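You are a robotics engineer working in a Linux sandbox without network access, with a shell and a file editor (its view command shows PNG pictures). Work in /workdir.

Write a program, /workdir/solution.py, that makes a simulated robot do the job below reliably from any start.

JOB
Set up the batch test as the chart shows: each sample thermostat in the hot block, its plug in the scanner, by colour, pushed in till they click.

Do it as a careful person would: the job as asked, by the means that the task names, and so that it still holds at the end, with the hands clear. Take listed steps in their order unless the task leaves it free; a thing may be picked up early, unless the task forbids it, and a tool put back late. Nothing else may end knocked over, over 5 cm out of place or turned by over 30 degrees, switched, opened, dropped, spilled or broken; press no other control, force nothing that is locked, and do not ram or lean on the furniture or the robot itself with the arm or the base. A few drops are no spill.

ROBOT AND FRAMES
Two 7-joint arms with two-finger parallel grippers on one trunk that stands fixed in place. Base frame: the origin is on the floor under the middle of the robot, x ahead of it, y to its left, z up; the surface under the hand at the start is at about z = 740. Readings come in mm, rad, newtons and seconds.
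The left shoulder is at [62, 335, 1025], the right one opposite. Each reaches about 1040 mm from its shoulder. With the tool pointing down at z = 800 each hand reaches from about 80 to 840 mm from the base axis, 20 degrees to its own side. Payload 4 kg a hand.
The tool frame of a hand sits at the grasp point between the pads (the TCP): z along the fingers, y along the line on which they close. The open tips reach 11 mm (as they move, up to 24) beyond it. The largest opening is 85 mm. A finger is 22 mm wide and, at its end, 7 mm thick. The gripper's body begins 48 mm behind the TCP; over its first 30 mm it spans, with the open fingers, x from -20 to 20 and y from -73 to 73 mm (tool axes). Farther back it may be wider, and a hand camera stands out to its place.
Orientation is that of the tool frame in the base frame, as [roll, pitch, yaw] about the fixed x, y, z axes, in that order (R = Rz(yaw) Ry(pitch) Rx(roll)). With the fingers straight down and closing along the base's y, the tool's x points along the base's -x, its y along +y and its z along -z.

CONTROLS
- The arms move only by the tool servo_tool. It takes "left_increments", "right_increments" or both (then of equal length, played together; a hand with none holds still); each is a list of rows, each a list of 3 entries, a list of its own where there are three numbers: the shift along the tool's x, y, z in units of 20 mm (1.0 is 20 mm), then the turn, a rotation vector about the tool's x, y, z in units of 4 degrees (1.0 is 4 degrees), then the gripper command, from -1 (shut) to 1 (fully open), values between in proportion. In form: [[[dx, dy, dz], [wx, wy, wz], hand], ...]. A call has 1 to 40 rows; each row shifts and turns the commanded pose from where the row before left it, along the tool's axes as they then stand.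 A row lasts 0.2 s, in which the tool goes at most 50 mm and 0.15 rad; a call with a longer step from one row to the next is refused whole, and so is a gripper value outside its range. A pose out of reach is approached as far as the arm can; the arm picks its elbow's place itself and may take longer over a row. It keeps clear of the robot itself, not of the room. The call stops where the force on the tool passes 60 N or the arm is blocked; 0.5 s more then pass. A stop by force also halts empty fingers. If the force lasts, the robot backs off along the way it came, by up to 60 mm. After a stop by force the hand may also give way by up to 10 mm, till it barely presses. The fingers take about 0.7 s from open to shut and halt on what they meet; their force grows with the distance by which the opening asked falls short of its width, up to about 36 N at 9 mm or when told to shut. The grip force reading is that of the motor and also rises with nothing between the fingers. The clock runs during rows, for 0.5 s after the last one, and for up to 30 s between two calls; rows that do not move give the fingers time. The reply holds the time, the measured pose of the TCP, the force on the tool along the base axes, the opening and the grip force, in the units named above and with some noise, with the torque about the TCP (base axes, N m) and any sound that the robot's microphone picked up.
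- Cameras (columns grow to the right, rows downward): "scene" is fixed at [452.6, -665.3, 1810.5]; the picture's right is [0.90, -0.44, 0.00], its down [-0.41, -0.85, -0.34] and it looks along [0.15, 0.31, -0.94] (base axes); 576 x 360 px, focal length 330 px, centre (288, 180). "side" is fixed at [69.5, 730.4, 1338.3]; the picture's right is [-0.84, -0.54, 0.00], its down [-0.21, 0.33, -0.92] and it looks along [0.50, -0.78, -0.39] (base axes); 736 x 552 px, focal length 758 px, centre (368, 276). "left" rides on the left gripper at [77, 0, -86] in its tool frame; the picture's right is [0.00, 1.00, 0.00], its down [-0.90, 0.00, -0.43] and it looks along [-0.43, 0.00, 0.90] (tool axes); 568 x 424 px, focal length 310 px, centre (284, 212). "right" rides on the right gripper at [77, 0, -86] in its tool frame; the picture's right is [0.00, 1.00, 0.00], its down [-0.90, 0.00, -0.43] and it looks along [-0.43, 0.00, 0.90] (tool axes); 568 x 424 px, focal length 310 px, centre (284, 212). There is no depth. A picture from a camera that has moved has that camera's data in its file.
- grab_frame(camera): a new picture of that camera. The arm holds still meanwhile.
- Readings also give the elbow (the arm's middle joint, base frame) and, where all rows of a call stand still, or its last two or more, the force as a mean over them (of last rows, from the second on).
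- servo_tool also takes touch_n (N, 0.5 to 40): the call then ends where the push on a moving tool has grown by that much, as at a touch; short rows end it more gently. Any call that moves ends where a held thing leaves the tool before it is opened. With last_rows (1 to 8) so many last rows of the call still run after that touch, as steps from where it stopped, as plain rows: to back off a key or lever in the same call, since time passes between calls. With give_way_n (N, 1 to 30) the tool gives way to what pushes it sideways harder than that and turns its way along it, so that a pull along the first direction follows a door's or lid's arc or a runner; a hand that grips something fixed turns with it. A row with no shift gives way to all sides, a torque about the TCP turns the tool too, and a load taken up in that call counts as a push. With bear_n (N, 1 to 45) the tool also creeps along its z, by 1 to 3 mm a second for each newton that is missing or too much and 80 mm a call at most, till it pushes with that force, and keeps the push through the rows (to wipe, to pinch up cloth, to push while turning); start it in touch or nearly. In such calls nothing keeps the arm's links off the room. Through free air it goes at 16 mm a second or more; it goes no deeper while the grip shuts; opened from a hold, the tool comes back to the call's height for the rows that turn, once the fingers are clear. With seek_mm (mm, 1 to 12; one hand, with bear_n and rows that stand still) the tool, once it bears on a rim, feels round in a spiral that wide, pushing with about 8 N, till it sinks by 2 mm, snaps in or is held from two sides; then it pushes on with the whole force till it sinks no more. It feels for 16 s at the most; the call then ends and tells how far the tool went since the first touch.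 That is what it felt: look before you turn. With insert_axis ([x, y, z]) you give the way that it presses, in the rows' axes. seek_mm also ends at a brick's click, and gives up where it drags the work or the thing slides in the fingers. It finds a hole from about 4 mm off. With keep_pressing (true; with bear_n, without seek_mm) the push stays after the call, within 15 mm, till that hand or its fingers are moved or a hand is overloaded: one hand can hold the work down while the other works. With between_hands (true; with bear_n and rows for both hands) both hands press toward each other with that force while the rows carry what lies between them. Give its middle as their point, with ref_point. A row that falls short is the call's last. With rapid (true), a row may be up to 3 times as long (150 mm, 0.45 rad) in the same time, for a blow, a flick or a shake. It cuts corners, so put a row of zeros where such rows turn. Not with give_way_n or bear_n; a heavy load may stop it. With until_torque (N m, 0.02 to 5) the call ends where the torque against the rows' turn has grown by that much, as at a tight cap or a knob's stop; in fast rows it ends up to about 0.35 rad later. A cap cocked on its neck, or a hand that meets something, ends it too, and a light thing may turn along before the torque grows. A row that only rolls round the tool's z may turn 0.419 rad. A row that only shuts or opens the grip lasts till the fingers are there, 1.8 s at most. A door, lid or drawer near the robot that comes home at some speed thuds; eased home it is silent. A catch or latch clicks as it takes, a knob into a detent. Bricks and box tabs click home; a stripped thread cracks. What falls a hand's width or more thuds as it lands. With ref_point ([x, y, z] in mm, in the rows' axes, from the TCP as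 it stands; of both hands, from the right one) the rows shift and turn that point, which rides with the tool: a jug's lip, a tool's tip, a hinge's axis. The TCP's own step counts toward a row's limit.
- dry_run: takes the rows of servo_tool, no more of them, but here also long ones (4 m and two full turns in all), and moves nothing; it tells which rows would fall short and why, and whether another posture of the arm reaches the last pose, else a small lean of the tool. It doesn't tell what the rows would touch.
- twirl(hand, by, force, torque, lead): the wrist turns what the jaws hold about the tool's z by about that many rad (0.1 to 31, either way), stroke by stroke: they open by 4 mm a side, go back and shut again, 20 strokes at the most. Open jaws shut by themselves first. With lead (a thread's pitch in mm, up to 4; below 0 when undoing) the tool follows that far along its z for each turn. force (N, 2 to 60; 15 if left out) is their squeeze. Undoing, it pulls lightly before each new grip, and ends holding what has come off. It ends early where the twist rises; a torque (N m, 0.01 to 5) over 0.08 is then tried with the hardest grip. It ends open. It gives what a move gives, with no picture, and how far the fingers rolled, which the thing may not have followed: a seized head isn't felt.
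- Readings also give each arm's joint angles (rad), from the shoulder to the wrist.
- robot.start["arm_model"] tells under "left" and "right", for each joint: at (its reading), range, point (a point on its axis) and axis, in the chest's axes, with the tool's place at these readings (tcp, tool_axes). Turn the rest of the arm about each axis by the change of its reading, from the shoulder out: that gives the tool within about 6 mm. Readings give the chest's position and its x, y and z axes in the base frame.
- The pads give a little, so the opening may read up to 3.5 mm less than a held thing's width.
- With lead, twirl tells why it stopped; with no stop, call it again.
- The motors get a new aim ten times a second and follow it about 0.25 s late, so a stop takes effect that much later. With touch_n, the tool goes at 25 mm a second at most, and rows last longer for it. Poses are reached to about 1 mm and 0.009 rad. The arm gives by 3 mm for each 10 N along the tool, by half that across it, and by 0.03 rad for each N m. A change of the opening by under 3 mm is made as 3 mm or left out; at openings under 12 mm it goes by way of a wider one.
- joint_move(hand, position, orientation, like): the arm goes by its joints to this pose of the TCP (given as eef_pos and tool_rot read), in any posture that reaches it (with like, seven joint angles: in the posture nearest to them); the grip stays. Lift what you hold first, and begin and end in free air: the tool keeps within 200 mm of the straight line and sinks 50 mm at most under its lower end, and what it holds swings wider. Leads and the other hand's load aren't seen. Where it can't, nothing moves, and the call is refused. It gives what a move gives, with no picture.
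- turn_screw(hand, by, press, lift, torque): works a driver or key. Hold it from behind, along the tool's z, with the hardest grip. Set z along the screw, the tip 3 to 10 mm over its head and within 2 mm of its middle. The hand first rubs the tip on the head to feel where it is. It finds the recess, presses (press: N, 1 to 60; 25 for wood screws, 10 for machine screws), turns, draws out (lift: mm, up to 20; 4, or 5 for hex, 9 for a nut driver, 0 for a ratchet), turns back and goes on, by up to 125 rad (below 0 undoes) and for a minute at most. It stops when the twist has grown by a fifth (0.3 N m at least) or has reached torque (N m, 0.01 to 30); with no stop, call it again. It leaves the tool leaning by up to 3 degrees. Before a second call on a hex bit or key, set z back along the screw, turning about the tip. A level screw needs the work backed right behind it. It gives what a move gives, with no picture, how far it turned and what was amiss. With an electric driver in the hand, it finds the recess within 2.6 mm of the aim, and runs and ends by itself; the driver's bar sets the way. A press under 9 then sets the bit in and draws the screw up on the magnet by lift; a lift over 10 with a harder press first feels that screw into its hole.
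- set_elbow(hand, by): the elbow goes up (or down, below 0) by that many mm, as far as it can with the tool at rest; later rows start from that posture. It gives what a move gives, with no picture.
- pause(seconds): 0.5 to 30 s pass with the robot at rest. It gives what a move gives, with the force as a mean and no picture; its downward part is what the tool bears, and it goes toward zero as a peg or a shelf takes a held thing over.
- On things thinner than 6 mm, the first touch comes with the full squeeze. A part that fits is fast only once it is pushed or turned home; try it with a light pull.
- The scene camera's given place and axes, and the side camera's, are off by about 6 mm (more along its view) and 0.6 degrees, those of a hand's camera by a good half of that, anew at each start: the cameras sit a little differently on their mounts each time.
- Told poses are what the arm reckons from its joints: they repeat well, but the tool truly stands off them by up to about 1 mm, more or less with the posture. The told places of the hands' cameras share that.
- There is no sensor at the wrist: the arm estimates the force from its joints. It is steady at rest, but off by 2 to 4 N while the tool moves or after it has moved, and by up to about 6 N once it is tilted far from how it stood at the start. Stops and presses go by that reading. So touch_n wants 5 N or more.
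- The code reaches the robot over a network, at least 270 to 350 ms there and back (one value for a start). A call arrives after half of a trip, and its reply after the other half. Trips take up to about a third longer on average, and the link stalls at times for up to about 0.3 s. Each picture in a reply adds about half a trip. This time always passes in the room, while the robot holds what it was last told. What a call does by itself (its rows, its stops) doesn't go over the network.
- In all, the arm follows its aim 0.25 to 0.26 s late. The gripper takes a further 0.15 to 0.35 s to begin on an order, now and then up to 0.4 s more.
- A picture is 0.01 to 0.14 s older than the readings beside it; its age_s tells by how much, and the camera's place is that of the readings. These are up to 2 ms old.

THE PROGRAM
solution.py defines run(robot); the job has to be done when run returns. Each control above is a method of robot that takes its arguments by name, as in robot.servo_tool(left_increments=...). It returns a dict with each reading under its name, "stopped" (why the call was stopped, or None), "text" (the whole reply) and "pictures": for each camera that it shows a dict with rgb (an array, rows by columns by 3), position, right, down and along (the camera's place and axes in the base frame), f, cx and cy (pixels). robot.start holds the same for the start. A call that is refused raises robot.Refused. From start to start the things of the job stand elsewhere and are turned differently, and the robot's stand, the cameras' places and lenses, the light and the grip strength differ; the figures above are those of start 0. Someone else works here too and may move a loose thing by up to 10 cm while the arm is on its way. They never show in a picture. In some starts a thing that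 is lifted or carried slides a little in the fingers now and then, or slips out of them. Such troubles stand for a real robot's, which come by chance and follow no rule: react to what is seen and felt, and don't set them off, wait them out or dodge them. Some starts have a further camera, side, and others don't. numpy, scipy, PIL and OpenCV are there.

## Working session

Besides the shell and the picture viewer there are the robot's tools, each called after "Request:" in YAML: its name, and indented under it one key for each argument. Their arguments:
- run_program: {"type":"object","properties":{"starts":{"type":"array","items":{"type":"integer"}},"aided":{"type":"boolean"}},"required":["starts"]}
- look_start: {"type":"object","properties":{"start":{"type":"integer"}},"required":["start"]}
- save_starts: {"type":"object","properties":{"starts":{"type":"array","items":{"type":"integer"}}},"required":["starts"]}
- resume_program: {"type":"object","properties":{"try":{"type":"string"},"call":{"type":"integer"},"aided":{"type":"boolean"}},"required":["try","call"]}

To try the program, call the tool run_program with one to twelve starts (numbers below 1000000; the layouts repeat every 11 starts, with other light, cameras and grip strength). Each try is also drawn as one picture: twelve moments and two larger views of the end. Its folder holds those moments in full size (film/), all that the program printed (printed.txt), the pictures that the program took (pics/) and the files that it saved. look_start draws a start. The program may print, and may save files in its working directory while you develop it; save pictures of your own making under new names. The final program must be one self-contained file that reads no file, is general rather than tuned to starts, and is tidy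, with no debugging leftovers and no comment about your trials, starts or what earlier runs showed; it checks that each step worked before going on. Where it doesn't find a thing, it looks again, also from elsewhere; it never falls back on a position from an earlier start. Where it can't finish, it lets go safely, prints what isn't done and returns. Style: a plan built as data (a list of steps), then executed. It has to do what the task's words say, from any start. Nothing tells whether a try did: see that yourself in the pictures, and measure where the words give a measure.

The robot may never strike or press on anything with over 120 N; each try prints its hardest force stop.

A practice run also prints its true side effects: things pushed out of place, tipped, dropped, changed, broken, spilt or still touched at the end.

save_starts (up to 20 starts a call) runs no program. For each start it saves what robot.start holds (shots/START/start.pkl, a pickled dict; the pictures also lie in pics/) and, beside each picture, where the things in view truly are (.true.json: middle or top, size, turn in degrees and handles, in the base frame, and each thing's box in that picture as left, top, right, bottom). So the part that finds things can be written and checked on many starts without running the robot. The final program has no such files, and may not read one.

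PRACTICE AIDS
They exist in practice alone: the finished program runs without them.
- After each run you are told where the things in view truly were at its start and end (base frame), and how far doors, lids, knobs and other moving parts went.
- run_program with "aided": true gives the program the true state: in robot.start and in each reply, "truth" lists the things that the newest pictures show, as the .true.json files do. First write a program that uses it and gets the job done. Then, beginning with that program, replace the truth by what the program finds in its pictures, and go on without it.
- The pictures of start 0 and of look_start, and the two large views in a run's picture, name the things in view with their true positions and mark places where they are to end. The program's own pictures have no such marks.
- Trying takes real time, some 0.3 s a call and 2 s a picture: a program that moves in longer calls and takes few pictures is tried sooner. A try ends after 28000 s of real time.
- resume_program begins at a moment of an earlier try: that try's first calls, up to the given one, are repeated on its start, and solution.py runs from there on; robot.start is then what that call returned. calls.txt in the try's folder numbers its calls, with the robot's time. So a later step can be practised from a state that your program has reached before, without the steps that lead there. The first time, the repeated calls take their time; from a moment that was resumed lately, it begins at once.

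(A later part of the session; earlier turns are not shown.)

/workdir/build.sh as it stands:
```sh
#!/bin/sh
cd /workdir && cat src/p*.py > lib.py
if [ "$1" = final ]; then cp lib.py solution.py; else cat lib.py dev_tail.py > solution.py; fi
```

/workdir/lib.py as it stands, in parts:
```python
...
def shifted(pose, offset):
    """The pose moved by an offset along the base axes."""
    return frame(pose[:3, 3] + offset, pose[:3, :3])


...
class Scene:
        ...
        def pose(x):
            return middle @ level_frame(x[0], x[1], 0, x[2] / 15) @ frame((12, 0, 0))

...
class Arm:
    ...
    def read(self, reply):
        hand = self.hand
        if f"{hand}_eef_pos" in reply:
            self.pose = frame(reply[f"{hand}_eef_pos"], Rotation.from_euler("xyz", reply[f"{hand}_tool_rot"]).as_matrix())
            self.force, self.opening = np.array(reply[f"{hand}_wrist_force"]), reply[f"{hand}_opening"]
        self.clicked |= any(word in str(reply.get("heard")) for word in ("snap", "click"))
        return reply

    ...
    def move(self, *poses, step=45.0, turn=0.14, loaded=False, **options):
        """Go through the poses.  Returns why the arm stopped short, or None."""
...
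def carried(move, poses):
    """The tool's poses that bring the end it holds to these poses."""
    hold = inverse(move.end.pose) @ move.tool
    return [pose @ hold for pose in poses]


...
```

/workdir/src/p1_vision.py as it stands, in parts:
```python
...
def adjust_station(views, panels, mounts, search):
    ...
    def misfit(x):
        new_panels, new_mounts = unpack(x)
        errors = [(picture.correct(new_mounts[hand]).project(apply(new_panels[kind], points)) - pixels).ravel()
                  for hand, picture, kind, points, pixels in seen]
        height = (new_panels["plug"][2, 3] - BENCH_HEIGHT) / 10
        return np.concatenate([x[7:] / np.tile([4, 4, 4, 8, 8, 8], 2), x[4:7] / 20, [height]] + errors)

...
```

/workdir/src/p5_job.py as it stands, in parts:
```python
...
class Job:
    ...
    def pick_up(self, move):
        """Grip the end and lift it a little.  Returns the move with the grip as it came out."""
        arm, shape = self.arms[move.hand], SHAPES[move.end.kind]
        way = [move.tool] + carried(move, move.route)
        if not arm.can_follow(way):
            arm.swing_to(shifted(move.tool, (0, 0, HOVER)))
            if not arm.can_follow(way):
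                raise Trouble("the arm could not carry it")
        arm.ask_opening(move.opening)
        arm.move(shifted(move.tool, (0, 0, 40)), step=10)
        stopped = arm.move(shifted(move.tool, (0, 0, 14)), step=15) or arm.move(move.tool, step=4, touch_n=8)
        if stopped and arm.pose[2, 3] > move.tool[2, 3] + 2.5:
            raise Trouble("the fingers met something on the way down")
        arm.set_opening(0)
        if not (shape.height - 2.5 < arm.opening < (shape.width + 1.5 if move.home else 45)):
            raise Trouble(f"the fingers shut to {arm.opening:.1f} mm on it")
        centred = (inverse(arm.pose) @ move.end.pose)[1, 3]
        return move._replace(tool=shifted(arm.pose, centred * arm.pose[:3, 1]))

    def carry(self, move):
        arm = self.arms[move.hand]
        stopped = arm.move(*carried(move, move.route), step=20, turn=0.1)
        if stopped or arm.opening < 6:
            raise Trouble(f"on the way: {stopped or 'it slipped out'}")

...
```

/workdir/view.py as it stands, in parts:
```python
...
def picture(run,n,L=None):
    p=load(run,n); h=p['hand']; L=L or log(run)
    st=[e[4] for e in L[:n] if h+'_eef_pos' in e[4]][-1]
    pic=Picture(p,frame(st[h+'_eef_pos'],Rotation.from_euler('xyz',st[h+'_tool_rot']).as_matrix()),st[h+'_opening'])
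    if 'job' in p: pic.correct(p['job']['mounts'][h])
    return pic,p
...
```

View /workdir/v/a.png

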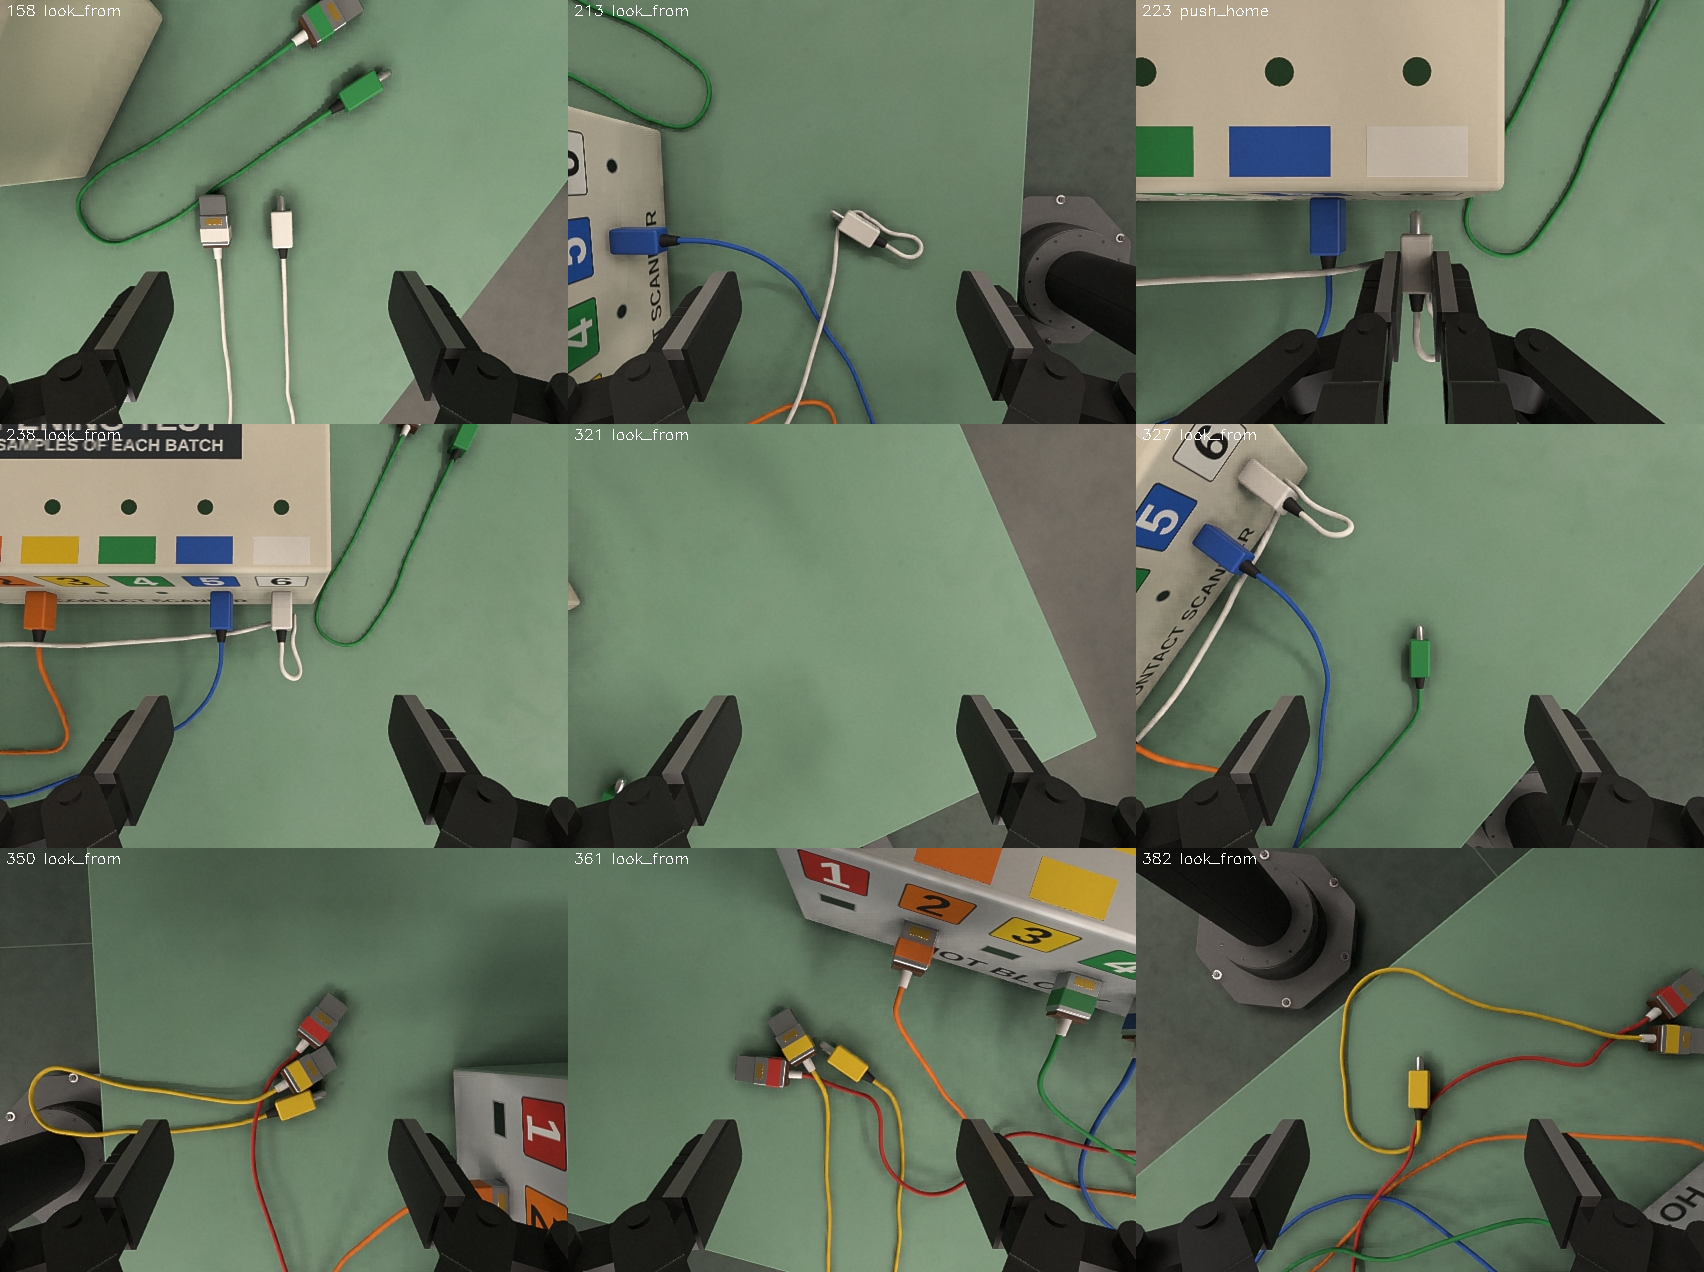

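```bash
cd /workdir && python3 - <<'E'
s=open('src/p5_job.py').read()
s=s.replace('''        stopped = arm.move(shifted(move.tool, (0, 0, 14)), step=15) or arm.move(move.tool, step=4, touch_n=8)
        if stopped and arm.pose[2, 3] > move.tool[2, 3] + 2.5:''','''        arm.move(shifted(move.tool, (0, 0, 14)), step=15) or arm.move(move.tool, step=4, touch_n=8)
        if arm.pose[2, 3] > move.tool[2, 3] + 2.5:''')
s=s.replace('''        stopped = arm.move(*carried(move, move.route), step=20, turn=0.1)
''','''        arm.move(carried(move, move.route)[0], step=20)
        arm.picture()
        stopped = arm.move(*carried(move, move.route[1:]), step=20, turn=0.1)
''')
open('src/p5_job.py','w').write(s)
s=open('src/p1_vision.py').read()
s=s.replace("BENCH_HEIGHT) / 10","BENCH_HEIGHT) / 0.5")
open('src/p1_vision.py','w').write(s)
E
./build.sh
```

```text
(no output)
```

Request:
run_program:
  starts: [12,13,16,17,20,21]
  aided: true

```text
start 12: the program ran to its end; ended at 690 s after 430 calls; force stops 0; side effects: none; picture: runs/008_start12/film.png
truly, at the start (base frame, mm): red test lead middle [515.0, 223.0, 740.0]; red sample thermostat middle [633.0, 240.0, 745.0], turned -92.0 degrees; red test plug middle [629.0, 197.0, 745.0], turned -92.0 degrees; orange test lead middle [688.0, -82.0, 742.0]; orange sample thermostat middle [681.0, 144.0, 745.0], turned 2.0 degrees; orange test plug middle [694.0, -307.0, 745.0], turned -178.0 degrees; yellow test lead middle [559.0, 350.0, 742.0]; yellow sample thermostat middle [673.0, 361.0, 745.0], turned -95.0 degrees; yellow test plug middle [667.0, 317.0, 745.0], turned -95.0 degrees; green test lead middle [646.0, -565.0, 742.0]; green sample thermostat middle [723.0, -475.0, 745.0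], turned -51.0 degrees; green test plug middle [749.0, -510.0, 745.0], turned -51.0 degrees; blue test lead middle [591.0, -74.0, 742.0]; blue sample thermostat middle [625.0, 150.0, 745.0], turned -9.0 degrees; blue test plug middle [556.0, -297.0, 745.0], turned 171.0 degrees; white test lead middle [665.0, -428.0, 742.0]
truly, at the end (base frame, mm): red test lead middle [646.0, 21.0, 761.0]; red sample thermostat middle [714.0, 158.0, 786.0], turned -84.0 degrees; red test plug middle [717.0, -130.0, 785.0], turned -92.0 degrees; orange test lead middle [591.0, -75.0, 742.0]; orange sample thermostat middle [623.0, 99.0, 745.0], turned -69.0 degrees; orange test plug middle [612.0, -280.0, 745.0], turned -140.0 degrees; yellow test lead middle [645.0, -62.0, 758.0]; yellow sample thermostat middle [720.0, 76.0, 785.0], turned -90.0 degrees; yellow test plug middle [717.0, -206.0, 784.0], turned -89.0 degrees; green test lead middle [658.0, -101.0, 764.0]; green sample thermostat middle [720.0, 34.0, 785.0], turned -90.0 degrees; green test plug middle [717.0, -244.0, 785.0], turned -90.0 degrees; blue test lead middle [635.0, -159.0, 754.0]; blue sample thermostat middle [720.0, -9.0, 785.0], turned -90.0 degrees; blue test plug middle [717.0, -282.0, 785.0], turned -90.0 degrees; white test lead middle [649.0, -180.0, 763.0]
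-1.6  2.6] 12.8 False
   push [-4.6 -0.8  0.1] [-14.1  -2.    5.9] 12.8 False
   push [-3.7 -0.6  0.4] [-17.4  -1.4   6.1] 12.8 False
   .361 servo_tool right plug_in/push_home/move 576.0 [702.9, -244.5, 806.5] 12.8 [-15.8, -1.3, 3.9] None snap
   push [-0.1 -0.8  0.2] [-15.8  -1.3   3.9] 12.8 True
   .367 picture right plug_in/look_from/picture None
order [('gt', 0), ('ot', 374), ('op', 527)]
   .370 picture right plug_in/line_up/look_from/picture None
   .373 picture right plug_in/line_up/look_from/picture None
('green', 'thermostat') move right ('green', 'thermostat') home [  -2.7  -527.47    5.     -0.52] tilt 20 swing 0 opening 32 [-19. -21.  45.   0.]
   .378 servo_tool right plug_in/pick_up/set_opening/move 599.2 [703.0, -462.1, 767.4] 18.0 [-0.2, 0.0, 1.1] None None
   .380 picture right plug_in/carry/picture None
   .382 picture right plug_in/push_home/picture None
   push [-10.8  -0.2  -0.1] [-5.1 -2.   1.3] 18.0 False
   push [-7.3 -0.4  0.1] [-3.4 -1.4  0.3] 18.0 False
   push [-5.9 -0.4 -0.1] [-7.5 -2.1  0.8] 18.0 False
   push [-4.5 -0.2  0.2] [-11.2  -3.5   2.7] 18.0 False
   .388 servo_tool right plug_in/push_home/move 617.9 [702.0, 33.6, 807.8] 18.0 [-9.7, -3.4, 1.2] None snap
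   push [-0.9 -0.2  0.1] [-9.7 -3.4  1.2] 18.0 True
   .394 picture right plug_in/look_from/picture None
order [('ot', 494), ('op', 526)]
   .397 picture right plug_in/line_up/look_from/picture None
   .400 picture right plug_in/line_up/look_from/picture None
('orange', 'thermostat') move right ('orange', 'thermostat') aside [-101.28   40.13    5.      0.28] tilt 15 swing 60 opening 62 [-80.    20.13   6.5    0.  ]
   .405 servo_tool right plug_in/pick_up/set_opening/move 642.2 [612.0, 88.7, 766.9] 36.0 [0.7, -0.1, -0.2] None None
   .406 servo_tool right plug_in/carry/move 643.8 [621.3, 86.0, 791.8] 1.2 [0.4, -0.1, -1.2] stopped in row 2 (right hand): the held thing left the tool; the commanded pose is now the measured one None
   .407 picture right plug_in/carry/picture None
TROUBLE ('orange', 'thermostat') on the way: it slipped out
order [('op', 527)]
   .413 picture right plug_in/line_up/look_from/picture None
   .416 picture right plug_in/line_up/look_from/picture None
   .419 picture right plug_in/line_up/look_from/picture None
   .422 picture right plug_in/line_up/look_from/picture None
   .425 picture right plug_in/line_up/look_from/picture None
   .428 picture right plug_in/line_up/look_from/picture None
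TROUBLE ('orange', 'plug') it does not stay in sight

start 13: the program ran to its end; ended at 724 s after 462 calls; force stops 0; side effects: none; picture: runs/008_start13/film.png
truly, at the start (base frame, mm): red test lead middle [589.0, -193.0, 742.0]; red sample thermostat middle [686.0, -262.0, 745.0], turned -136.0 degrees; red test plug middle [652.0, -291.0, 745.0], turned -136.0 degrees; orange test lead middle [402.0, -517.0, 742.0]; orange sample thermostat middle [582.0, -381.0, 745.0], turned -53.0 degrees; orange test plug middle [221.0, -653.0, 745.0], turned 127.0 degrees; yellow test lead middle [700.0, -199.0, 742.0]; yellow sample thermostat middle [762.0, -285.0, 745.0], turned -139.0 degrees; yellow test plug middle [727.0, -312.0, 745.0], turned -139.0 degrees; green test lead middle [47.0, -772.0, 742.0]; green sample thermostat middle [166.0, -774.0, 745.0], turned -101.0 degrees; green test plug middle [155.0, -816.0, 745.0], turned -102.0 degrees; blue test lead middle [387.0, -401.0, 742.0]; blue sample thermostat middle [520.0, -218.0, 745.0], turned -36.0 degrees; blue test plug middle [254.0, -583.0, 745.0], turned 144.0 degrees; white test lead middle [247.0, -796.0, 742.0]
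truly, at the end (base frame, mm): red test lead middle [497.0, -412.0, 758.0]; red sample thermostat middle [658.0, -360.0, 785.0], turned -135.0 degrees; red test plug middle [451.0, -564.0, 785.0], turned -135.0 degrees; orange test lead middle [463.0, -453.0, 752.0]; orange sample thermostat middle [628.0, -390.0, 785.0], turned -135.0 degrees; orange test plug middle [423.0, -590.0, 785.0], turned -135.0 degrees; yellow test lead middle [459.0, -458.0, 760.0]; yellow sample thermostat middle [597.0, -419.0, 785.0], turned -135.0 degrees; yellow test plug middle [397.0, -617.0, 785.0], turned -136.0 degrees; green test lead middle [432.0, -505.0, 771.0]; green sample thermostat middle [569.0, -450.0, 785.0], turned -135.0 degrees; green test plug middle [370.0, -645.0, 785.0], turned -135.0 degrees; blue test lead middle [396.0, -502.0, 754.0]; blue sample thermostat middle [539.0, -479.0, 785.0], turned -135.0 degrees; blue test plug middle [343.0, -671.0, 785.0], turned -135.0 degrees; white test lead middle [356.0, -549.0, 758.0]
07.6] 18.1 [-12.6, 11.3, 3.5] None snap
   push [ 0.1  0.3 -0.1] [-16.9  -0.9   3.5] 18.1 True
   .397 picture right plug_in/look_from/picture None
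order [('yt', 100), ('rp', 679), ('rt', 3144)]
TROUBLE ('yellow', 'thermostat') no hand can get at it
order [('rp', 679), ('rt', 3144)]
   .400 picture right plug_in/line_up/look_from/picture None
('red', 'plug') move right ('red', 'plug') aside [-47.89 152.59   5.5    0.86] tilt 15 swing -120 opening 61 [-140.    132.59    7.      0.86]
   .405 servo_tool right plug_in/pick_up/set_opening/move 642.5 [647.0, -293.7, 767.8] 26.5 [0.8, 1.4, 0.0] None None
   .407 picture right plug_in/carry/picture None
   .413 picture right plug_in/line_up/look_from/picture None
('red', 'plug') move right ('red', 'plug') home [-132.83  138.45    5.5     1.12] tilt 20 swing 0 opening 27 [ -16.74 -184.87   45.      0.  ]
   .418 servo_tool right plug_in/pick_up/set_opening/move 662.0 [570.2, -254.0, 768.0] 13.2 [1.0, 1.8, -0.2] None None
   .420 picture right plug_in/carry/picture None
   .422 picture right plug_in/push_home/picture None
   push [-7.6 -0.2  0.3] [-4.2 -0.1  0.6] 13.2 False
   push [-6.4 -0.3  0.1] [-8.1 -1.1  0.6] 13.2 False
   push [-5.5 -0.4  0.4] [-10.6  -1.4   1.7] 13.2 False
   push [-4.6 -0.5  0.4] [-15.6  -1.7   5.8] 12.7 False
   push [-3.9 -0.5  0.5] [-18.8  -0.7   4.7] 12.7 False
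   .429 servo_tool right plug_in/push_home/move 678.7 [440.5, -553.2, 808.2] 12.7 [-12.0, 10.3, 4.7] None snap
   push [ 0.2 -0.3  0.4] [-15.8  -1.2   4.7] 12.7 True
   .435 picture right plug_in/look_from/picture None
order [('rt', 0)]
   .438 picture right plug_in/line_up/look_from/picture None
('red', 'thermostat') move right ('red', 'thermostat') home [-65.86 169.06   5.     1.47] tilt 20 swing 0 opening 32 [-19. 105.  45.  -0.]
   .443 servo_tool right plug_in/pick_up/set_opening/move 696.9 [643.6, -286.1, 768.3] 18.1 [1.7, 0.4, -1.4] None None
   .445 picture right plug_in/carry/picture None
   .447 picture right plug_in/push_home/picture None
   push [-9.1 -0.  -0.1] [-5.6  0.9 -0.5] 18.1 False
   push [-6.6 -0.5  0. ] [-5.7  1.6  1.1] 18.1 False
   push [-6.1 -0.5  0. ] [-8.3  1.1  1.2] 18.1 False
   push [-5.1 -0.1  0.2] [-12.7   0.1   2.8] 18.1 False
   push [-3.9 -0.5  0.5] [-14.5   0.1   3.2] 18.1 False
   .454 servo_tool right plug_in/push_home/move 712.5 [645.7, -348.4, 808.8] 18.1 [-9.1, 8.1, 3.9] None snap
   push [ 0.1 -0.2  0.2] [-12.2  -0.7   3.9] 18.1 True
   .460 picture right plug_in/look_from/picture None

start 16: the program ran to its end; ended at 681 s after 426 calls; force stops 0; side effects: none; picture: runs/008_start16/film.png
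truly, at the start (base frame, mm): red test lead middle [539.0, -195.0, 740.0]; red sample thermostat middle [643.0, -251.0, 746.0], turned -129.0 degrees; red test plug middle [615.0, -284.0, 745.0], turned -129.0 degrees; orange test lead middle [403.0, -466.0, 742.0]; orange sample thermostat middle [560.0, -304.0, 745.0], turned -44.0 degrees; orange test plug middle [246.0, -629.0, 745.0], turned 136.0 degrees; yellow test lead middle [723.0, -300.0, 742.0]; yellow sample thermostat middle [828.0, -347.0, 745.0], turned -125.0 degrees; yellow test plug middle [801.0, -382.0, 745.0], turned -125.0 degrees; green test lead middle [229.0, -821.0, 742.0]; green sample thermostat middle [318.0, -899.0, 745.0], turned -142.0 degrees; green test plug middle [282.0, -924.0, 745.0], turned -142.0 degrees; blue test lead middle [360.0, -446.0, 742.0]; blue sample thermostat middle [507.0, -273.0, 745.0], turned -40.0 degrees; blue test plug middle [214.0, -618.0, 745.0], turned 140.0 degrees; white test lead middle [185.0, -646.0, 742.0]
truly, at the end (base frame, mm): red test lead middle [498.0, -408.0, 758.0]; red sample thermostat middle [658.0, -360.0, 785.0], turned -135.0 degrees; red test plug middle [451.0, -564.0, 785.0], turned -135.0 degrees; orange test lead middle [456.0, -447.0, 754.0]; orange sample thermostat middle [628.0, -390.0, 785.0], turned -135.0 degrees; orange test plug middle [424.0, -591.0, 785.0], turned -135.0 degrees; yellow test lead middle [565.0, -295.0, 764.0]; yellow sample thermostat middle [598.0, -420.0, 785.0], turned -135.0 degrees; yellow test plug middle [607.0, -255.0, 746.0], turned -102.0 degrees; green test lead middle [408.0, -492.0, 761.0]; green sample thermostat middle [569.0, -449.0, 785.0], turned -135.0 degrees; green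 test plug middle [370.0, -644.0, 785.0], turned -136.0 degrees; blue test lead middle [385.0, -504.0, 753.0]; blue sample thermostat middle [539.0, -479.0, 785.0], turned -135.0 degrees; blue test plug middle [343.0, -671.0, 785.0], turned -135.0 degrees; white test lead middle [353.0, -556.0, 761.0]
.58   5.5    0.18] tilt 15 swing -40 opening 45 [-100.    132.58    7.      0.18]
   .344 servo_tool right plug_in/pick_up/set_opening/move 549.0 [795.6, -375.2, 767.4] 13.3 [0.7, 1.0, -0.2] None None
   .346 picture right plug_in/carry/picture None
   .352 picture right plug_in/line_up/look_from/picture None
('yellow', 'plug') move right ('yellow', 'thermostat') aside [109.97 235.5    5.     0.19] tilt 15 swing 0 opening 32 [-100.    235.5     6.5     0.19]
   .357 servo_tool right plug_in/pick_up/set_opening/move 571.8 [815.0, -338.4, 767.3] 18.0 [-3.0, -0.4, 1.8] None None
   .359 picture right plug_in/carry/picture None
   .365 picture right plug_in/line_up/look_from/picture None
   .368 picture right plug_in/line_up/look_from/picture None
   .371 picture right plug_in/line_up/look_from/picture None
   .374 picture right plug_in/line_up/look_from/picture None
   .377 picture right plug_in/line_up/look_from/picture None
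   .380 picture right plug_in/line_up/look_from/picture None
TROUBLE ('yellow', 'plug') it does not stay in sight
order [('yp', 602), ('yt', 2589)]
   .383 picture right plug_in/line_up/look_from/picture None
   .386 picture right plug_in/line_up/look_from/picture None
   .389 picture right plug_in/line_up/look_from/picture None
   .392 picture right plug_in/line_up/look_from/picture None
   .395 picture right plug_in/line_up/look_from/picture None
   .398 picture right plug_in/line_up/look_from/picture None
TROUBLE ('yellow', 'plug') it does not stay in sight
order [('yt', 2589)]
   .401 picture right plug_in/line_up/look_from/picture None
('yellow', 'thermostat') move right ('yellow', 'thermostat') home [-99.84 235.46   5.     0.17] tilt 20 swing 0 opening 32 [-19.  21.  45.  -0.]
   .406 servo_tool right plug_in/pick_up/set_opening/move 651.3 [665.4, -188.1, 767.7] 18.0 [0.5, 0.3, -0.2] None None
   .408 picture right plug_in/carry/picture None
   .410 picture right plug_in/push_home/picture None
   push [-10.2   0.1   0.7] [-7.6 -2.8  1.1] 18.0 False
   push [-7.8  0.1  0.5] [-7.9 -3.   1.7] 18.0 False
   push [-5.7 -0.1  0.6] [-8.1 -1.5  1.1] 18.0 False
   push [-5.1 -0.1  0.7] [-12.6  -2.4   2.9] 18.0 False
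   push [-3.9 -0.1  0.7] [-14.8  -4.    3.1] 18.0 False
   push [-3.8 -0.1  0.7] [-19.6  -5.3   4.2] 18.0 False
   .418 servo_tool right plug_in/push_home/move 668.7 [586.3, -407.5, 808.5] 18.0 [-14.0, 9.3, 1.2] None snap
   push [-0.1 -0.1  0.5] [-16.5  -3.3   1.2] 18.0 True
   .424 picture right plug_in/look_from/picture None

start 17: the program ran to its end; ended at 958 s after 617 calls; force stops 0; side effects: none; picture: runs/008_start17/film.png
truly, at the start (base frame, mm): red test lead middle [714.0, 287.0, 742.0]; red sample thermostat middle [808.0, 359.0, 745.0], turned -64.0 degrees; red test plug middle [826.0, 319.0, 745.0], turned -64.0 degrees; orange test lead middle [627.0, -80.0, 742.0]; orange sample thermostat middle [618.0, 146.0, 745.0], turned 2.0 degrees; orange test plug middle [636.0, -305.0, 745.0], turned -178.0 degrees; yellow test lead middle [642.0, 267.0, 742.0]; yellow sample thermostat middle [725.0, 347.0, 745.0], turned -57.0 degrees; yellow test plug middle [747.0, 309.0, 745.0], turned -57.0 degrees; green test lead middle [672.0, -429.0, 742.0]; green sample thermostat middle [787.0, -408.0, 745.0], turned -125.0 degrees; green test plug middle [760.0, -443.0, 745.0], turned -125.0 degrees; blue test lead middle [556.0, -74.0, 742.0]; blue sample thermostat middle [569.0, 152.0, 745.0], turned -3.0 degrees; blue test plug middle [544.0, -299.0, 745.0], turned 177.0 degrees; white test lead middle [624.0, -359.0, 742.0]
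truly, at the end (base frame, mm): red test lead middle [677.0, 155.0, 746.0]; red sample thermostat middle [722.0, 262.0, 745.0], turned -39.0 degrees; red test plug middle [735.0, 252.0, 745.0], turned -35.0 degrees; orange test lead middle [648.0, 0.0, 753.0]; orange sample thermostat middle [720.0, 168.0, 785.0], turned -90.0 degrees; orange test plug middle [718.0, -118.0, 785.0], turned -90.0 degrees; yellow test lead middle [649.0, -10.0, 760.0]; yellow sample thermostat middle [720.0, 126.0, 785.0], turned -90.0 degrees; yellow test plug middle [717.0, -156.0, 785.0], turned -90.0 degrees; green test lead middle [647.0, -69.0, 759.0]; green sample thermostat middle [720.0, 84.0, 785.0], turned -90.0 degrees; green test plug middle [717.0, -194.0, 785.0], turned -90.0 degrees; blue test lead middle [627.0, -87.0, 754.0]; blue sample thermostat middle [720.0, 42.0, 785.0], turned -90.0 degrees; blue test plug middle [718.0, -232.0, 785.0], turned -90.0 degrees; white test lead middle [640.0, -139.0, 759.0]
p/search/look_at None
   .498 picture left plug_in/line_up/look_from/picture None
   .501 picture left plug_in/line_up/look_at/look_from None
   .504 picture left plug_in/line_up/search/look_at None
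   .507 picture left plug_in/line_up/look_from/picture None
   .510 picture left plug_in/line_up/look_at/look_from None
   .513 picture left plug_in/line_up/search/look_at None
   .516 picture left plug_in/line_up/search/look_at None
   .519 picture left plug_in/line_up/search/look_at None
   .522 picture left plug_in/line_up/look_from/picture None
   .525 picture left plug_in/line_up/look_at/look_from None
   .528 picture left plug_in/line_up/search/look_at None
   .531 picture left plug_in/line_up/look_from/picture None
   .534 picture left plug_in/line_up/look_at/look_from None
   .537 picture left plug_in/line_up/search/look_at None
   .540 picture left plug_in/line_up/look_from/picture None
   .543 picture left plug_in/line_up/look_at/look_from None
TROUBLE ('red', 'thermostat') it does not stay in sight
order [('rt', 900)]
   .546 picture left plug_in/line_up/search/look_at None
   .549 picture left plug_in/line_up/look_from/picture None
   .552 picture left plug_in/line_up/look_at/look_from None
   .555 picture left plug_in/line_up/search/look_at None
   .558 picture left plug_in/line_up/look_from/picture None
   .561 picture left plug_in/line_up/look_at/look_from None
   .564 picture left plug_in/line_up/search/look_at None
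   .567 picture left plug_in/line_up/search/look_at None
   .570 picture left plug_in/line_up/search/look_at None
   .573 picture left plug_in/line_up/look_from/picture None
   .576 picture left plug_in/line_up/look_at/look_from None
   .579 picture left plug_in/line_up/search/look_at None
   .582 picture left plug_in/line_up/search/look_at None
   .585 picture left plug_in/line_up/search/look_at None
   .588 picture left plug_in/line_up/look_from/picture None
   .591 picture left plug_in/line_up/look_at/look_from None
   .594 picture left plug_in/line_up/search/look_at None
   .597 picture left plug_in/line_up/look_from/picture None
   .600 picture left plug_in/line_up/look_at/look_from None
   .603 picture left plug_in/line_up/search/look_at None
   .606 picture left plug_in/line_up/search/look_at None
   .609 picture left plug_in/line_up/search/look_at None
   .612 picture left plug_in/line_up/look_from/picture None
   .615 picture left plug_in/line_up/look_at/look_from None
TROUBLE ('red', 'thermostat') it does not stay in sight

start 20: the program ran to its end; ended at 674 s after 418 calls; force stops 0; side effects: none; picture: runs/008_start20/film.png
truly, at the start (base frame, mm): red test lead middle [665.0, 351.0, 742.0]; red sample thermostat middle [783.0, 366.0, 745.0], turned -93.0 degrees; red test plug middle [778.0, 323.0, 745.0], turned -93.0 degrees; orange test lead middle [653.0, 62.0, 742.0]; orange sample thermostat middle [654.0, 288.0, 745.0], turned 0.0 degrees; orange test plug middle [651.0, -163.0, 745.0], turned 180.0 degrees; yellow test lead middle [578.0, 397.0, 742.0]; yellow sample thermostat middle [659.0, 479.0, 745.0], turned -56.0 degrees; yellow test plug middle [682.0, 441.0, 745.0], turned -56.0 degrees; green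 test lead middle [536.0, -381.0, 742.0]; green sample thermostat middle [655.0, -382.0, 745.0], turned -100.0 degrees; green test plug middle [643.0, -424.0, 745.0], turned -99.0 degrees; blue test lead middle [578.0, 15.0, 742.0]; blue sample thermostat middle [573.0, 241.0, 745.0], turned 1.0 degrees; blue test plug middle [582.0, -211.0, 745.0], turned -179.0 degrees; white test lead middle [526.0, -338.0, 742.0]
truly, at the end (base frame, mm): red test lead middle [641.0, 122.0, 760.0]; red sample thermostat middle [720.0, 260.0, 785.0], turned -90.0 degrees; red test plug middle [717.0, -30.0, 785.0], turned -90.0 degrees; orange test lead middle [640.0, 70.0, 754.0]; orange sample thermostat middle [720.0, 218.0, 785.0], turned -90.0 degrees; orange test plug middle [718.0, -68.0, 785.0], turned -90.0 degrees; yellow test lead middle [646.0, 34.0, 762.0]; yellow sample thermostat middle [720.0, 176.0, 785.0], turned -90.0 degrees; yellow test plug middle [717.0, -106.0, 785.0], turned -90.0 degrees; green test lead middle [658.0, -1.0, 765.0]; green sample thermostat middle [720.0, 134.0, 785.0], turned -90.0 degrees; green test plug middle [718.0, -144.0, 785.0], turned -90.0 degrees; blue test lead middle [630.0, -27.0, 754.0]; blue sample thermostat middle [720.0, 92.0, 785.0], turned -90.0 degrees; blue test plug middle [717.0, -182.0, 785.0], turned -91.0 degrees; white test lead middle [641.0, -87.0, 758.0]
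, 768.0] 12.8 [-1.1, 0.4, 0.9] None None
   .347 picture left plug_in/carry/picture None
   .349 picture left plug_in/push_home/picture None
   push [-6.8 -0.4  0.3] [-5.6 -0.4  0.3] 12.8 False
   push [-5.8 -0.4  0.2] [-9.1  0.9  1.8] 12.8 False
   push [-3.6 -0.6  0.5] [-10.9   1.7   2.4] 12.8 False
   .354 servo_tool left plug_in/push_home/move 579.1 [702.6, -106.6, 808.0] 12.8 [-10.0, 1.0, 1.1] None snap
   push [-0.7 -0.5  0.2] [-10.    1.    1.1] 12.8 True
   .360 picture left plug_in/look_from/picture None
order [('yt', 0), ('rt', 60)]
   .363 picture left plug_in/line_up/look_from/picture None
   .366 picture left plug_in/line_up/look_at/look_from None
   .369 picture left plug_in/line_up/look_from/picture None
('yellow', 'thermostat') move left ('yellow', 'thermostat') home [-118.96   84.09    5.      1.38] tilt 25 swing 0 opening 32 [-19.  21.  45.  -0.]
   .374 servo_tool left plug_in/pick_up/set_opening/move 608.0 [601.1, 212.0, 767.3] 17.9 [0.9, -0.1, 2.0] None None
   .376 picture left plug_in/carry/picture None
   .378 picture left plug_in/push_home/picture None
   push [-8.6 -0.1  0.5] [-3.1 -0.5  1.3] 17.9 False
   push [-6.3 -0.2  0.6] [-4.2 -0.3  1.2] 17.9 False
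   push [-4.9 -0.3  0.6] [-7.5 -0.3  2.4] 17.9 False
   push [-3.1 -0.3  0.6] [-10.6  -0.5   3.6] 17.9 False
   push [-1.1 -0.4  0.3] [-9.9 -0.4  1.3] 17.9 False
   .385 servo_tool left plug_in/push_home/move 624.4 [697.6, 175.5, 807.9] 17.9 [-12.2, -0.1, 2.8] None snap
   push [ 0.6 -0.3  0.3] [-12.2  -0.1   2.8] 17.9 True
   .391 picture left plug_in/look_from/picture None
order [('rt', 0)]
   .394 picture left plug_in/line_up/look_from/picture None
('red', 'thermostat') move left ('red', 'thermostat') home [-164.72  180.62    5.      1.78] tilt 20 swing 0 opening 32 [-19. 105.  45.  -0.]
   .399 servo_tool left plug_in/pick_up/set_opening/move 644.6 [565.3, 314.4, 767.8] 17.9 [0.7, 0.0, 0.1] None None
   .401 picture left plug_in/carry/picture None
   .403 picture left plug_in/push_home/picture None
   push [-9.  -0.5 -0. ] [-4.5  0.3  2.8] 17.9 False
   push [-8.  -0.1  0.1] [-6.7 -0.6  2.4] 17.9 False
   push [-5.9 -0.4  0.1] [-6.9 -0.2  2. ] 17.9 False
   push [-4.7 -0.5  0.4] [-11.6   0.5   4.6] 17.9 False
   push [-3.4 -0.2  0.7] [-16.1   0.3   4.3] 17.9 False
   .410 servo_tool left plug_in/push_home/move 661.8 [703.2, 259.4, 808.2] 17.9 [-14.8, 0.4, 4.0] None snap
   push [ 0.5 -0.3  0.1] [-14.8   0.4   4. ] 17.9 True
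   .416 picture left plug_in/look_from/picture None

start 21: the program ran to its end; ended at 934 s after 522 calls; force stops 0; side effects: none; picture: runs/008_start21/film.png
truly, at the start (base frame, mm): red test lead middle [757.0, 309.0, 742.0]; red sample thermostat middle [875.0, 324.0, 745.0], turned -93.0 degrees; red test plug middle [870.0, 280.0, 745.0], turned -94.0 degrees; orange test lead middle [618.0, -9.0, 742.0]; orange sample thermostat middle [611.0, 217.0, 745.0], turned 2.0 degrees; orange test plug middle [626.0, -235.0, 745.0], turned -178.0 degrees; yellow test lead middle [605.0, 427.0, 742.0]; yellow sample thermostat middle [720.0, 425.0, 745.0], turned -102.0 degrees; yellow test plug middle [709.0, 383.0, 745.0], turned -102.0 degrees; green test lead middle [570.0, -379.0, 742.0]; green sample thermostat middle [679.0, -425.0, 745.0], turned -124.0 degrees; green test plug middle [653.0, -461.0, 745.0], turned -124.0 degrees; blue test lead middle [593.0, -85.0, 742.0]; blue sample thermostat middle [577.0, 141.0, 745.0], turned 4.0 degrees; blue test plug middle [609.0, -310.0, 745.0], turned -176.0 degrees; white test lead middle [666.0, -309.0, 742.0]
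truly, at the end (base frame, mm): red test lead middle [679.0, 73.0, 780.0]; red sample thermostat middle [720.0, 209.0, 785.0], turned -90.0 degrees; red test plug middle [716.0, -80.0, 785.0], turned -92.0 degrees; orange test lead middle [644.0, 4.0, 753.0]; orange sample thermostat middle [720.0, 168.0, 785.0], turned -90.0 degrees; orange test plug middle [718.0, -118.0, 785.0], turned -90.0 degrees; yellow test lead middle [642.0, -12.0, 761.0]; yellow sample thermostat middle [720.0, 126.0, 785.0], turned -90.0 degrees; yellow test plug middle [717.0, -156.0, 785.0], turned -90.0 degrees; green test lead middle [638.0, -55.0, 757.0]; green sample thermostat middle [720.0, 84.0, 785.0], turned -90.0 degrees; green test plug middle [718.0, -194.0, 785.0], turned -90.0 degrees; blue test lead middle [627.0, -98.0, 754.0]; blue sample thermostat middle [720.0, 42.0, 785.0], turned -90.0 degrees; blue test plug middle [717.0, -232.0, 785.0], turned -90.0 degrees; white test lead middle [665.0, -248.0, 756.0]
 None None
   .486 picture right plug_in/line_up/look_from/picture None
   .487 dry_run fly right hand would fall short: row 1, 2, 3, 4 (row 1: joint 4 at its end (1 is at the shoulder); short by 2.0 mm and 0.192 rad; another posture of the arm reaches the last pose)
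   .489 joint_move right plug_in/line_up/look_from/travel/fly/swing_to 844.5 [723.6, -363.2, 890.2] 85.3 [-0.265, 1.059, -0.332, 0.686, 0.028, 1.443, 1.639] None None
   .491 picture right plug_in/line_up/look_from/picture None
   .492 dry_run fly right hand would fall short: row 1, 2, 3, 4 (row 1: joint 4 at its end (1 is at the shoulder); short by 2.0 mm and 0.227 rad; another posture of the arm reaches the last pose)
   .494 joint_move right plug_in/line_up/look_from/travel/fly/swing_to 859.5 [723.2, -353.6, 889.5] 85.3 [0.197, 1.026, 0.365, 0.744, -0.052, 1.408, -1.581] None None
   .496 picture right plug_in/line_up/look_from/picture None
TROUBLE ('white', 'plug') it does not stay in sight
order [('wp', 2702)]
   .497 dry_run fly right hand would fall short: row 1, 2, 3, 4 (row 1: joint 4 at its end (1 is at the shoulder); short by 2.0 mm and 0.192 rad; another posture of the arm reaches the last pose)
   .499 joint_move right plug_in/line_up/look_from/travel/fly/swing_to 875.3 [724.2, -363.7, 889.5] 85.3 [-0.267, 1.058, -0.332, 0.691, 0.028, 1.436, 1.639] None None
   .501 picture right plug_in/line_up/look_from/picture None
   .502 dry_run fly right hand would fall short: row 1, 2, 3, 4 (row 1: joint 4 at its end (1 is at the shoulder); short by 1.0 mm and 0.244 rad; another posture of the arm reaches the last pose)
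   .504 joint_move right plug_in/line_up/look_from/travel/fly/swing_to 890.1 [723.7, -353.2, 890.1] 85.3 [0.194, 1.026, 0.349, 0.738, -0.033, 1.412, -1.593] None None
   .506 picture right plug_in/line_up/look_from/picture None
   .509 picture right plug_in/line_up/look_from/picture None
   .512 picture right plug_in/line_up/look_from/picture None
   .515 picture right plug_in/line_up/look_from/picture None
   .516 dry_run fly right hand would fall short: row 1, 2, 3, 4 (row 1: joint 4 at its end (1 is at the shoulder); short by 2.0 mm and 0.262 rad; another posture of the arm reaches the last pose)
   .518 joint_move right plug_in/line_up/look_from/travel/fly/swing_to 926.7 [723.8, -352.8, 890.1] 85.3 [0.183, 1.025, 0.316, 0.738, -0.009, 1.412, -1.606] None None
   .520 picture right plug_in/line_up/look_from/picture None
TROUBLE ('white', 'plug') it does not stay in sight
```

```bash
cd /workdir && for s in 12 13 16 17 20 21; do echo "== $s"; grep "TROUBLE\|left the tool\|passed its limit\|thud\|Error" runs/008_start$s/printed.txt | cut -c1-170; grep -c aside runs/008_start$s/printed.txt; done; echo; grep -v "push \[\|^order\|calibration\|dry_run\|joint_move" runs/008_start12/printed.txt | grep -v "picture .* \(survey\|plug_in/look_from\|plug_in/line_up\)" | cut -c1-175 | head -70
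```

```text
== 12
TROUBLE ('orange', 'thermostat') the right hand did not get to its place: the hand fell short
TROUBLE ('orange', 'plug') the right hand did not get to its place: the hand fell short
   .406 servo_tool right plug_in/carry/move 643.8 [621.3, 86.0, 791.8] 1.2 [0.4, -0.1, -1.2] stopped in row 2 (right hand): the held thing left the tool; the commanded po
TROUBLE ('orange', 'thermostat') on the way: it slipped out
TROUBLE ('orange', 'plug') it does not stay in sight
5
== 13
TROUBLE ('yellow', 'thermostat') it did not click
TROUBLE ('yellow', 'thermostat') no hand can get at it
6
== 16
TROUBLE ('yellow', 'plug') it does not stay in sight
TROUBLE ('yellow', 'plug') it does not stay in sight
3
== 17
TROUBLE ('red', 'plug') it does not stay in sight
TROUBLE ('red', 'plug') it does not stay in sight
TROUBLE ('red', 'thermostat') it does not stay in sight
TROUBLE ('red', 'thermostat') it does not stay in sight
5
== 20
TROUBLE ('red', 'thermostat') it does not stay in sight
2
== 21
TROUBLE ('white', 'thermostat') the fingers shut to 0.0 mm on it
TROUBLE ('white', 'thermostat') it does not stay in sight
TROUBLE ('white', 'plug') it does not stay in sight
TROUBLE ('white', 'plug') it does not stay in sight
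6

('red', 'plug') move left ('red', 'plug') home [-89.59 141.73   5.5   -0.06] tilt 20 swing 0 opening 27 [ -16.88 -184.43   45.     -0.  ]
   .68 servo_tool left plug_in/pick_up/set_opening/move 120.7 [612.9, 198.0, 767.2] 12.8 [1.1, -0.8, -0.3] None None
   .70 picture left plug_in/carry/picture None
   .72 picture left plug_in/push_home/picture None
   .79 servo_tool left plug_in/push_home/move 138.2 [701.7, -130.5, 807.1] 12.8 [-16.1, 4.7, 2.1] None snap
('blue', 'thermostat') move left ('blue', 'thermostat') home [-98.69  98.69   5.     1.42] tilt 20 swing 0 opening 32 [-19. -63.  45.   0.]
   .93 servo_tool left plug_in/pick_up/set_opening/move 157.6 [623.0, 131.8, 766.9] 18.0 [0.6, 1.2, 0.6] None None
   .95 picture left plug_in/carry/picture None
   .97 picture left plug_in/push_home/picture None
   .104 servo_tool left plug_in/push_home/move 174.5 [701.1, -8.7, 807.6] 18.0 [-14.4, 4.7, 3.8] None snap
('blue', 'plug') move right ('blue', 'plug') home [-167.78 -348.2     5.5    -1.71] tilt 20 swing 0 opening 27 [ -16.95 -336.43   45.     -0.  ]
   .120 servo_tool right plug_in/pick_up/set_opening/move 199.2 [560.9, -272.5, 766.4] 12.8 [0.9, 0.6, 1.3] None None
   .122 picture right plug_in/carry/picture None
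   .124 picture right plug_in/push_home/picture None
   .130 servo_tool right plug_in/push_home/move 214.3 [703.3, -282.5, 806.7] 12.8 [-13.6, -2.0, 3.6] None snap
('red', 'thermostat') move left ('red', 'thermostat') home [-95.98 174.74   5.     1.37] tilt 20 swing 0 opening 32 [-19. 105.  45.   0.]
   .146 servo_tool left plug_in/pick_up/set_opening/move 238.1 [624.4, 208.0, 766.5] 18.0 [1.7, 1.3, -0.9] None None
   .148 picture left plug_in/carry/picture None
   .150 picture left plug_in/push_home/picture None
   .156 servo_tool left plug_in/push_home/move 252.6 [702.0, 159.8, 806.8] 18.0 [-7.8, 0.1, 2.4] None snap
('orange', 'thermostat') move left ('orange', 'thermostat') aside [-44.4   93.96   5.     1.59] tilt 15 swing -60 opening 62 [-80.    -6.04   6.5    1.59]
   .170 servo_tool left plug_in/pick_up/set_opening/move 270.7 [678.0, 135.9, 768.9] 18.0 [1.6, 2.4, 2.7] None None
   .172 picture left plug_in/carry/picture None
('orange', 'thermostat') move right ('orange', 'plug') aside [ -30.77 -336.8     5.5    -1.47] tilt 15 swing 60 opening 61 [-120.   -336.8     7.     -1.47]
   .188 servo_tool right plug_in/pick_up/set_opening/move 302.8 [687.3, -267.8, 766.9] 13.3 [-5.1, -4.4, 2.6] None None
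   .190 picture right plug_in/carry/picture None
('orange', 'thermostat') move right ('orange', 'thermostat') aside [-71.6    0.44   5.     0.31] tilt 25 swing -20 opening 45 [-120.     40.44    6.5     0.31]
   .206 servo_tool right plug_in/pick_up/set_opening/move 335.7 [636.2, 51.8, 767.3] 18.0 [0.4, 1.3, 1.4] None None
   .208 picture right plug_in/carry/picture None
TROUBLE ('orange', 'thermostat') the right hand did not get to its place: the hand fell short
TROUBLE ('orange', 'plug') the right hand did not get to its place: the hand fell short
('white', 'thermostat') move right ('white', 'plug') aside [  56.97 -510.47    5.5     0.33] tilt 15 swing 0 opening 27 [-100.   -550.47    7.      0.33]
   .223 servo_tool right plug_in/pick_up/set_opening/move 364.7 [762.1, -462.1, 766.0] 12.8 [0.2, 0.9, 0.4] None None
   .225 picture right plug_in/carry/picture None
('white', 'thermostat') move right ('white', 'thermostat') home [  41.22 -469.31    5.      0.37] tilt 20 swing 0 opening 32 [ -19. -105.   45.    0.]
   .236 servo_tool right plug_in/pick_up/set_opening/move 384.3 [745.3, -422.4, 767.5] 18.0 [1.1, -1.3, 0.8] None None
   .238 picture right plug_in/carry/picture None
   .240 picture right plug_in/push_home/picture None
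   .247 servo_tool right plug_in/push_home/move 403.7 [702.9, -50.4, 808.0] 18.0 [-11.4, -1.3, 2.1] None snap
('white', 'plug') move right ('white', 'plug') home [-123.4  -433.18    5.5    -0.85] tilt 20 swing 0 opening 27 [ -16.97 -374.43   45.     -0.  ]
   .264 servo_tool right plug_in/pick_up/set_opening/move 428.1 [586.8, -362.3, 767.3] 12.8 [-0.2, -0.6, 1.0] None None
   .266 picture right plug_in/carry/picture None
   .268 picture right plug_in/push_home/picture None
   .275 servo_tool right plug_in/push_home/move 443.3 [702.1, -320.4, 807.8] 12.8 [-15.9, -2.6, 3.4] None snap
('yellow', 'plug') move left ('yellow', 'plug') home [-51.28 262.28   5.5   -0.11] tilt 35 swing 0 opening 27 [ -16.91 -260.43   45.     -0.  ]
   .291 servo_tool left plug_in/pick_up/set_opening/move 467.0 [647.2, 319.8, 766.8] 13.3 [1.6, -2.1, -0.4] None None
   .293 picture left plug_in/carry/picture None
   .296 picture left plug_in/push_home/picture None
   .303 servo_tool left plug_in/push_home/move 488.8 [697.7, -207.0, 807.9] 13.3 [-13.6, 4.4, 4.5] None snap
('yellow', 'thermostat') move left ('yellow', 'thermostat') home [-161.87   73.66    5.      1.34] tilt 20 swing 0 opening 32 [-19.  21.  45.   0.]
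   .323 servo_tool left plug_in/pick_up/set_opening/move 517.1 [557.3, 107.3, 766.9] 18.0 [1.6, 3.7, -0.6] None None
   .325 picture left plug_in/carry/picture None
   .327 picture left plug_in/push_home/picture None
   .334 servo_tool left plug_in/push_home/move 533.3 [702.5, 75.3, 807.5] 18.0 [-11.4, 2.9, 2.9] None snap
('green', 'plug') move right ('green', 'plug') home [  28.95 -559.43    5.5     0.68] tilt 20 swing 0 opening 27 [ -16.93 -298.43   45.     -0.  ]
   .350 servo_tool right plug_in/pick_up/set_opening/move 557.1 [736.3, -517.8, 766.5] 13.3 [1.3, -0.5, 0.4] None None
   .352 picture right plug_in/carry/picture None
   .354 picture right plug_in/push_home/picture None
   .361 servo_tool right plug_in/push_home/move 576.0 [702.9, -244.5, 806.5] 12.8 [-15.8, -1.3, 3.9] None snap
('green', 'thermostat') move right ('green', 'thermostat') home [  -2.7  -527.47    5.     -0.52] tilt 20 swing 0 opening 32 [-19. -21.  45.   0.]
   .378 servo_tool right plug_in/pick_up/set_opening/move 599.2 [703.0, -462.1, 767.4] 18.0 [-0.2, 0.0, 1.1] None None
   .380 picture right plug_in/carry/picture None
   .382 picture right plug_in/push_home/picture None
   .388 servo_tool right plug_in/push_home/move 617.9 [702.0, 33.6, 807.8] 18.0 [-9.7, -3.4, 1.2] None snap
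('orange', 'thermostat') move right ('orange', 'thermostat') aside [-101.28   40.13    5.      0.28] tilt 15 swing 60 opening 62 [-80.    20.13   6.5    0.  ]
   .405 servo_tool right plug_in/pick_up/set_opening/move 642.2 [612.0, 88.7, 766.9] 36.0 [0.7, -0.1, -0.2] None None
   .406 servo_tool right plug_in/carry/move 643.8 [621.3, 86.0, 791.8] 1.2 [0.4, -0.1, -1.2] stopped in row 2 (right hand): the held thing left the tool; the commanded pose is
   .407 picture right plug_in/carry/picture None
TROUBLE ('orange', 'thermostat') on the way: it slipped out
TROUBLE ('orange', 'plug') it does not stay in sight
```

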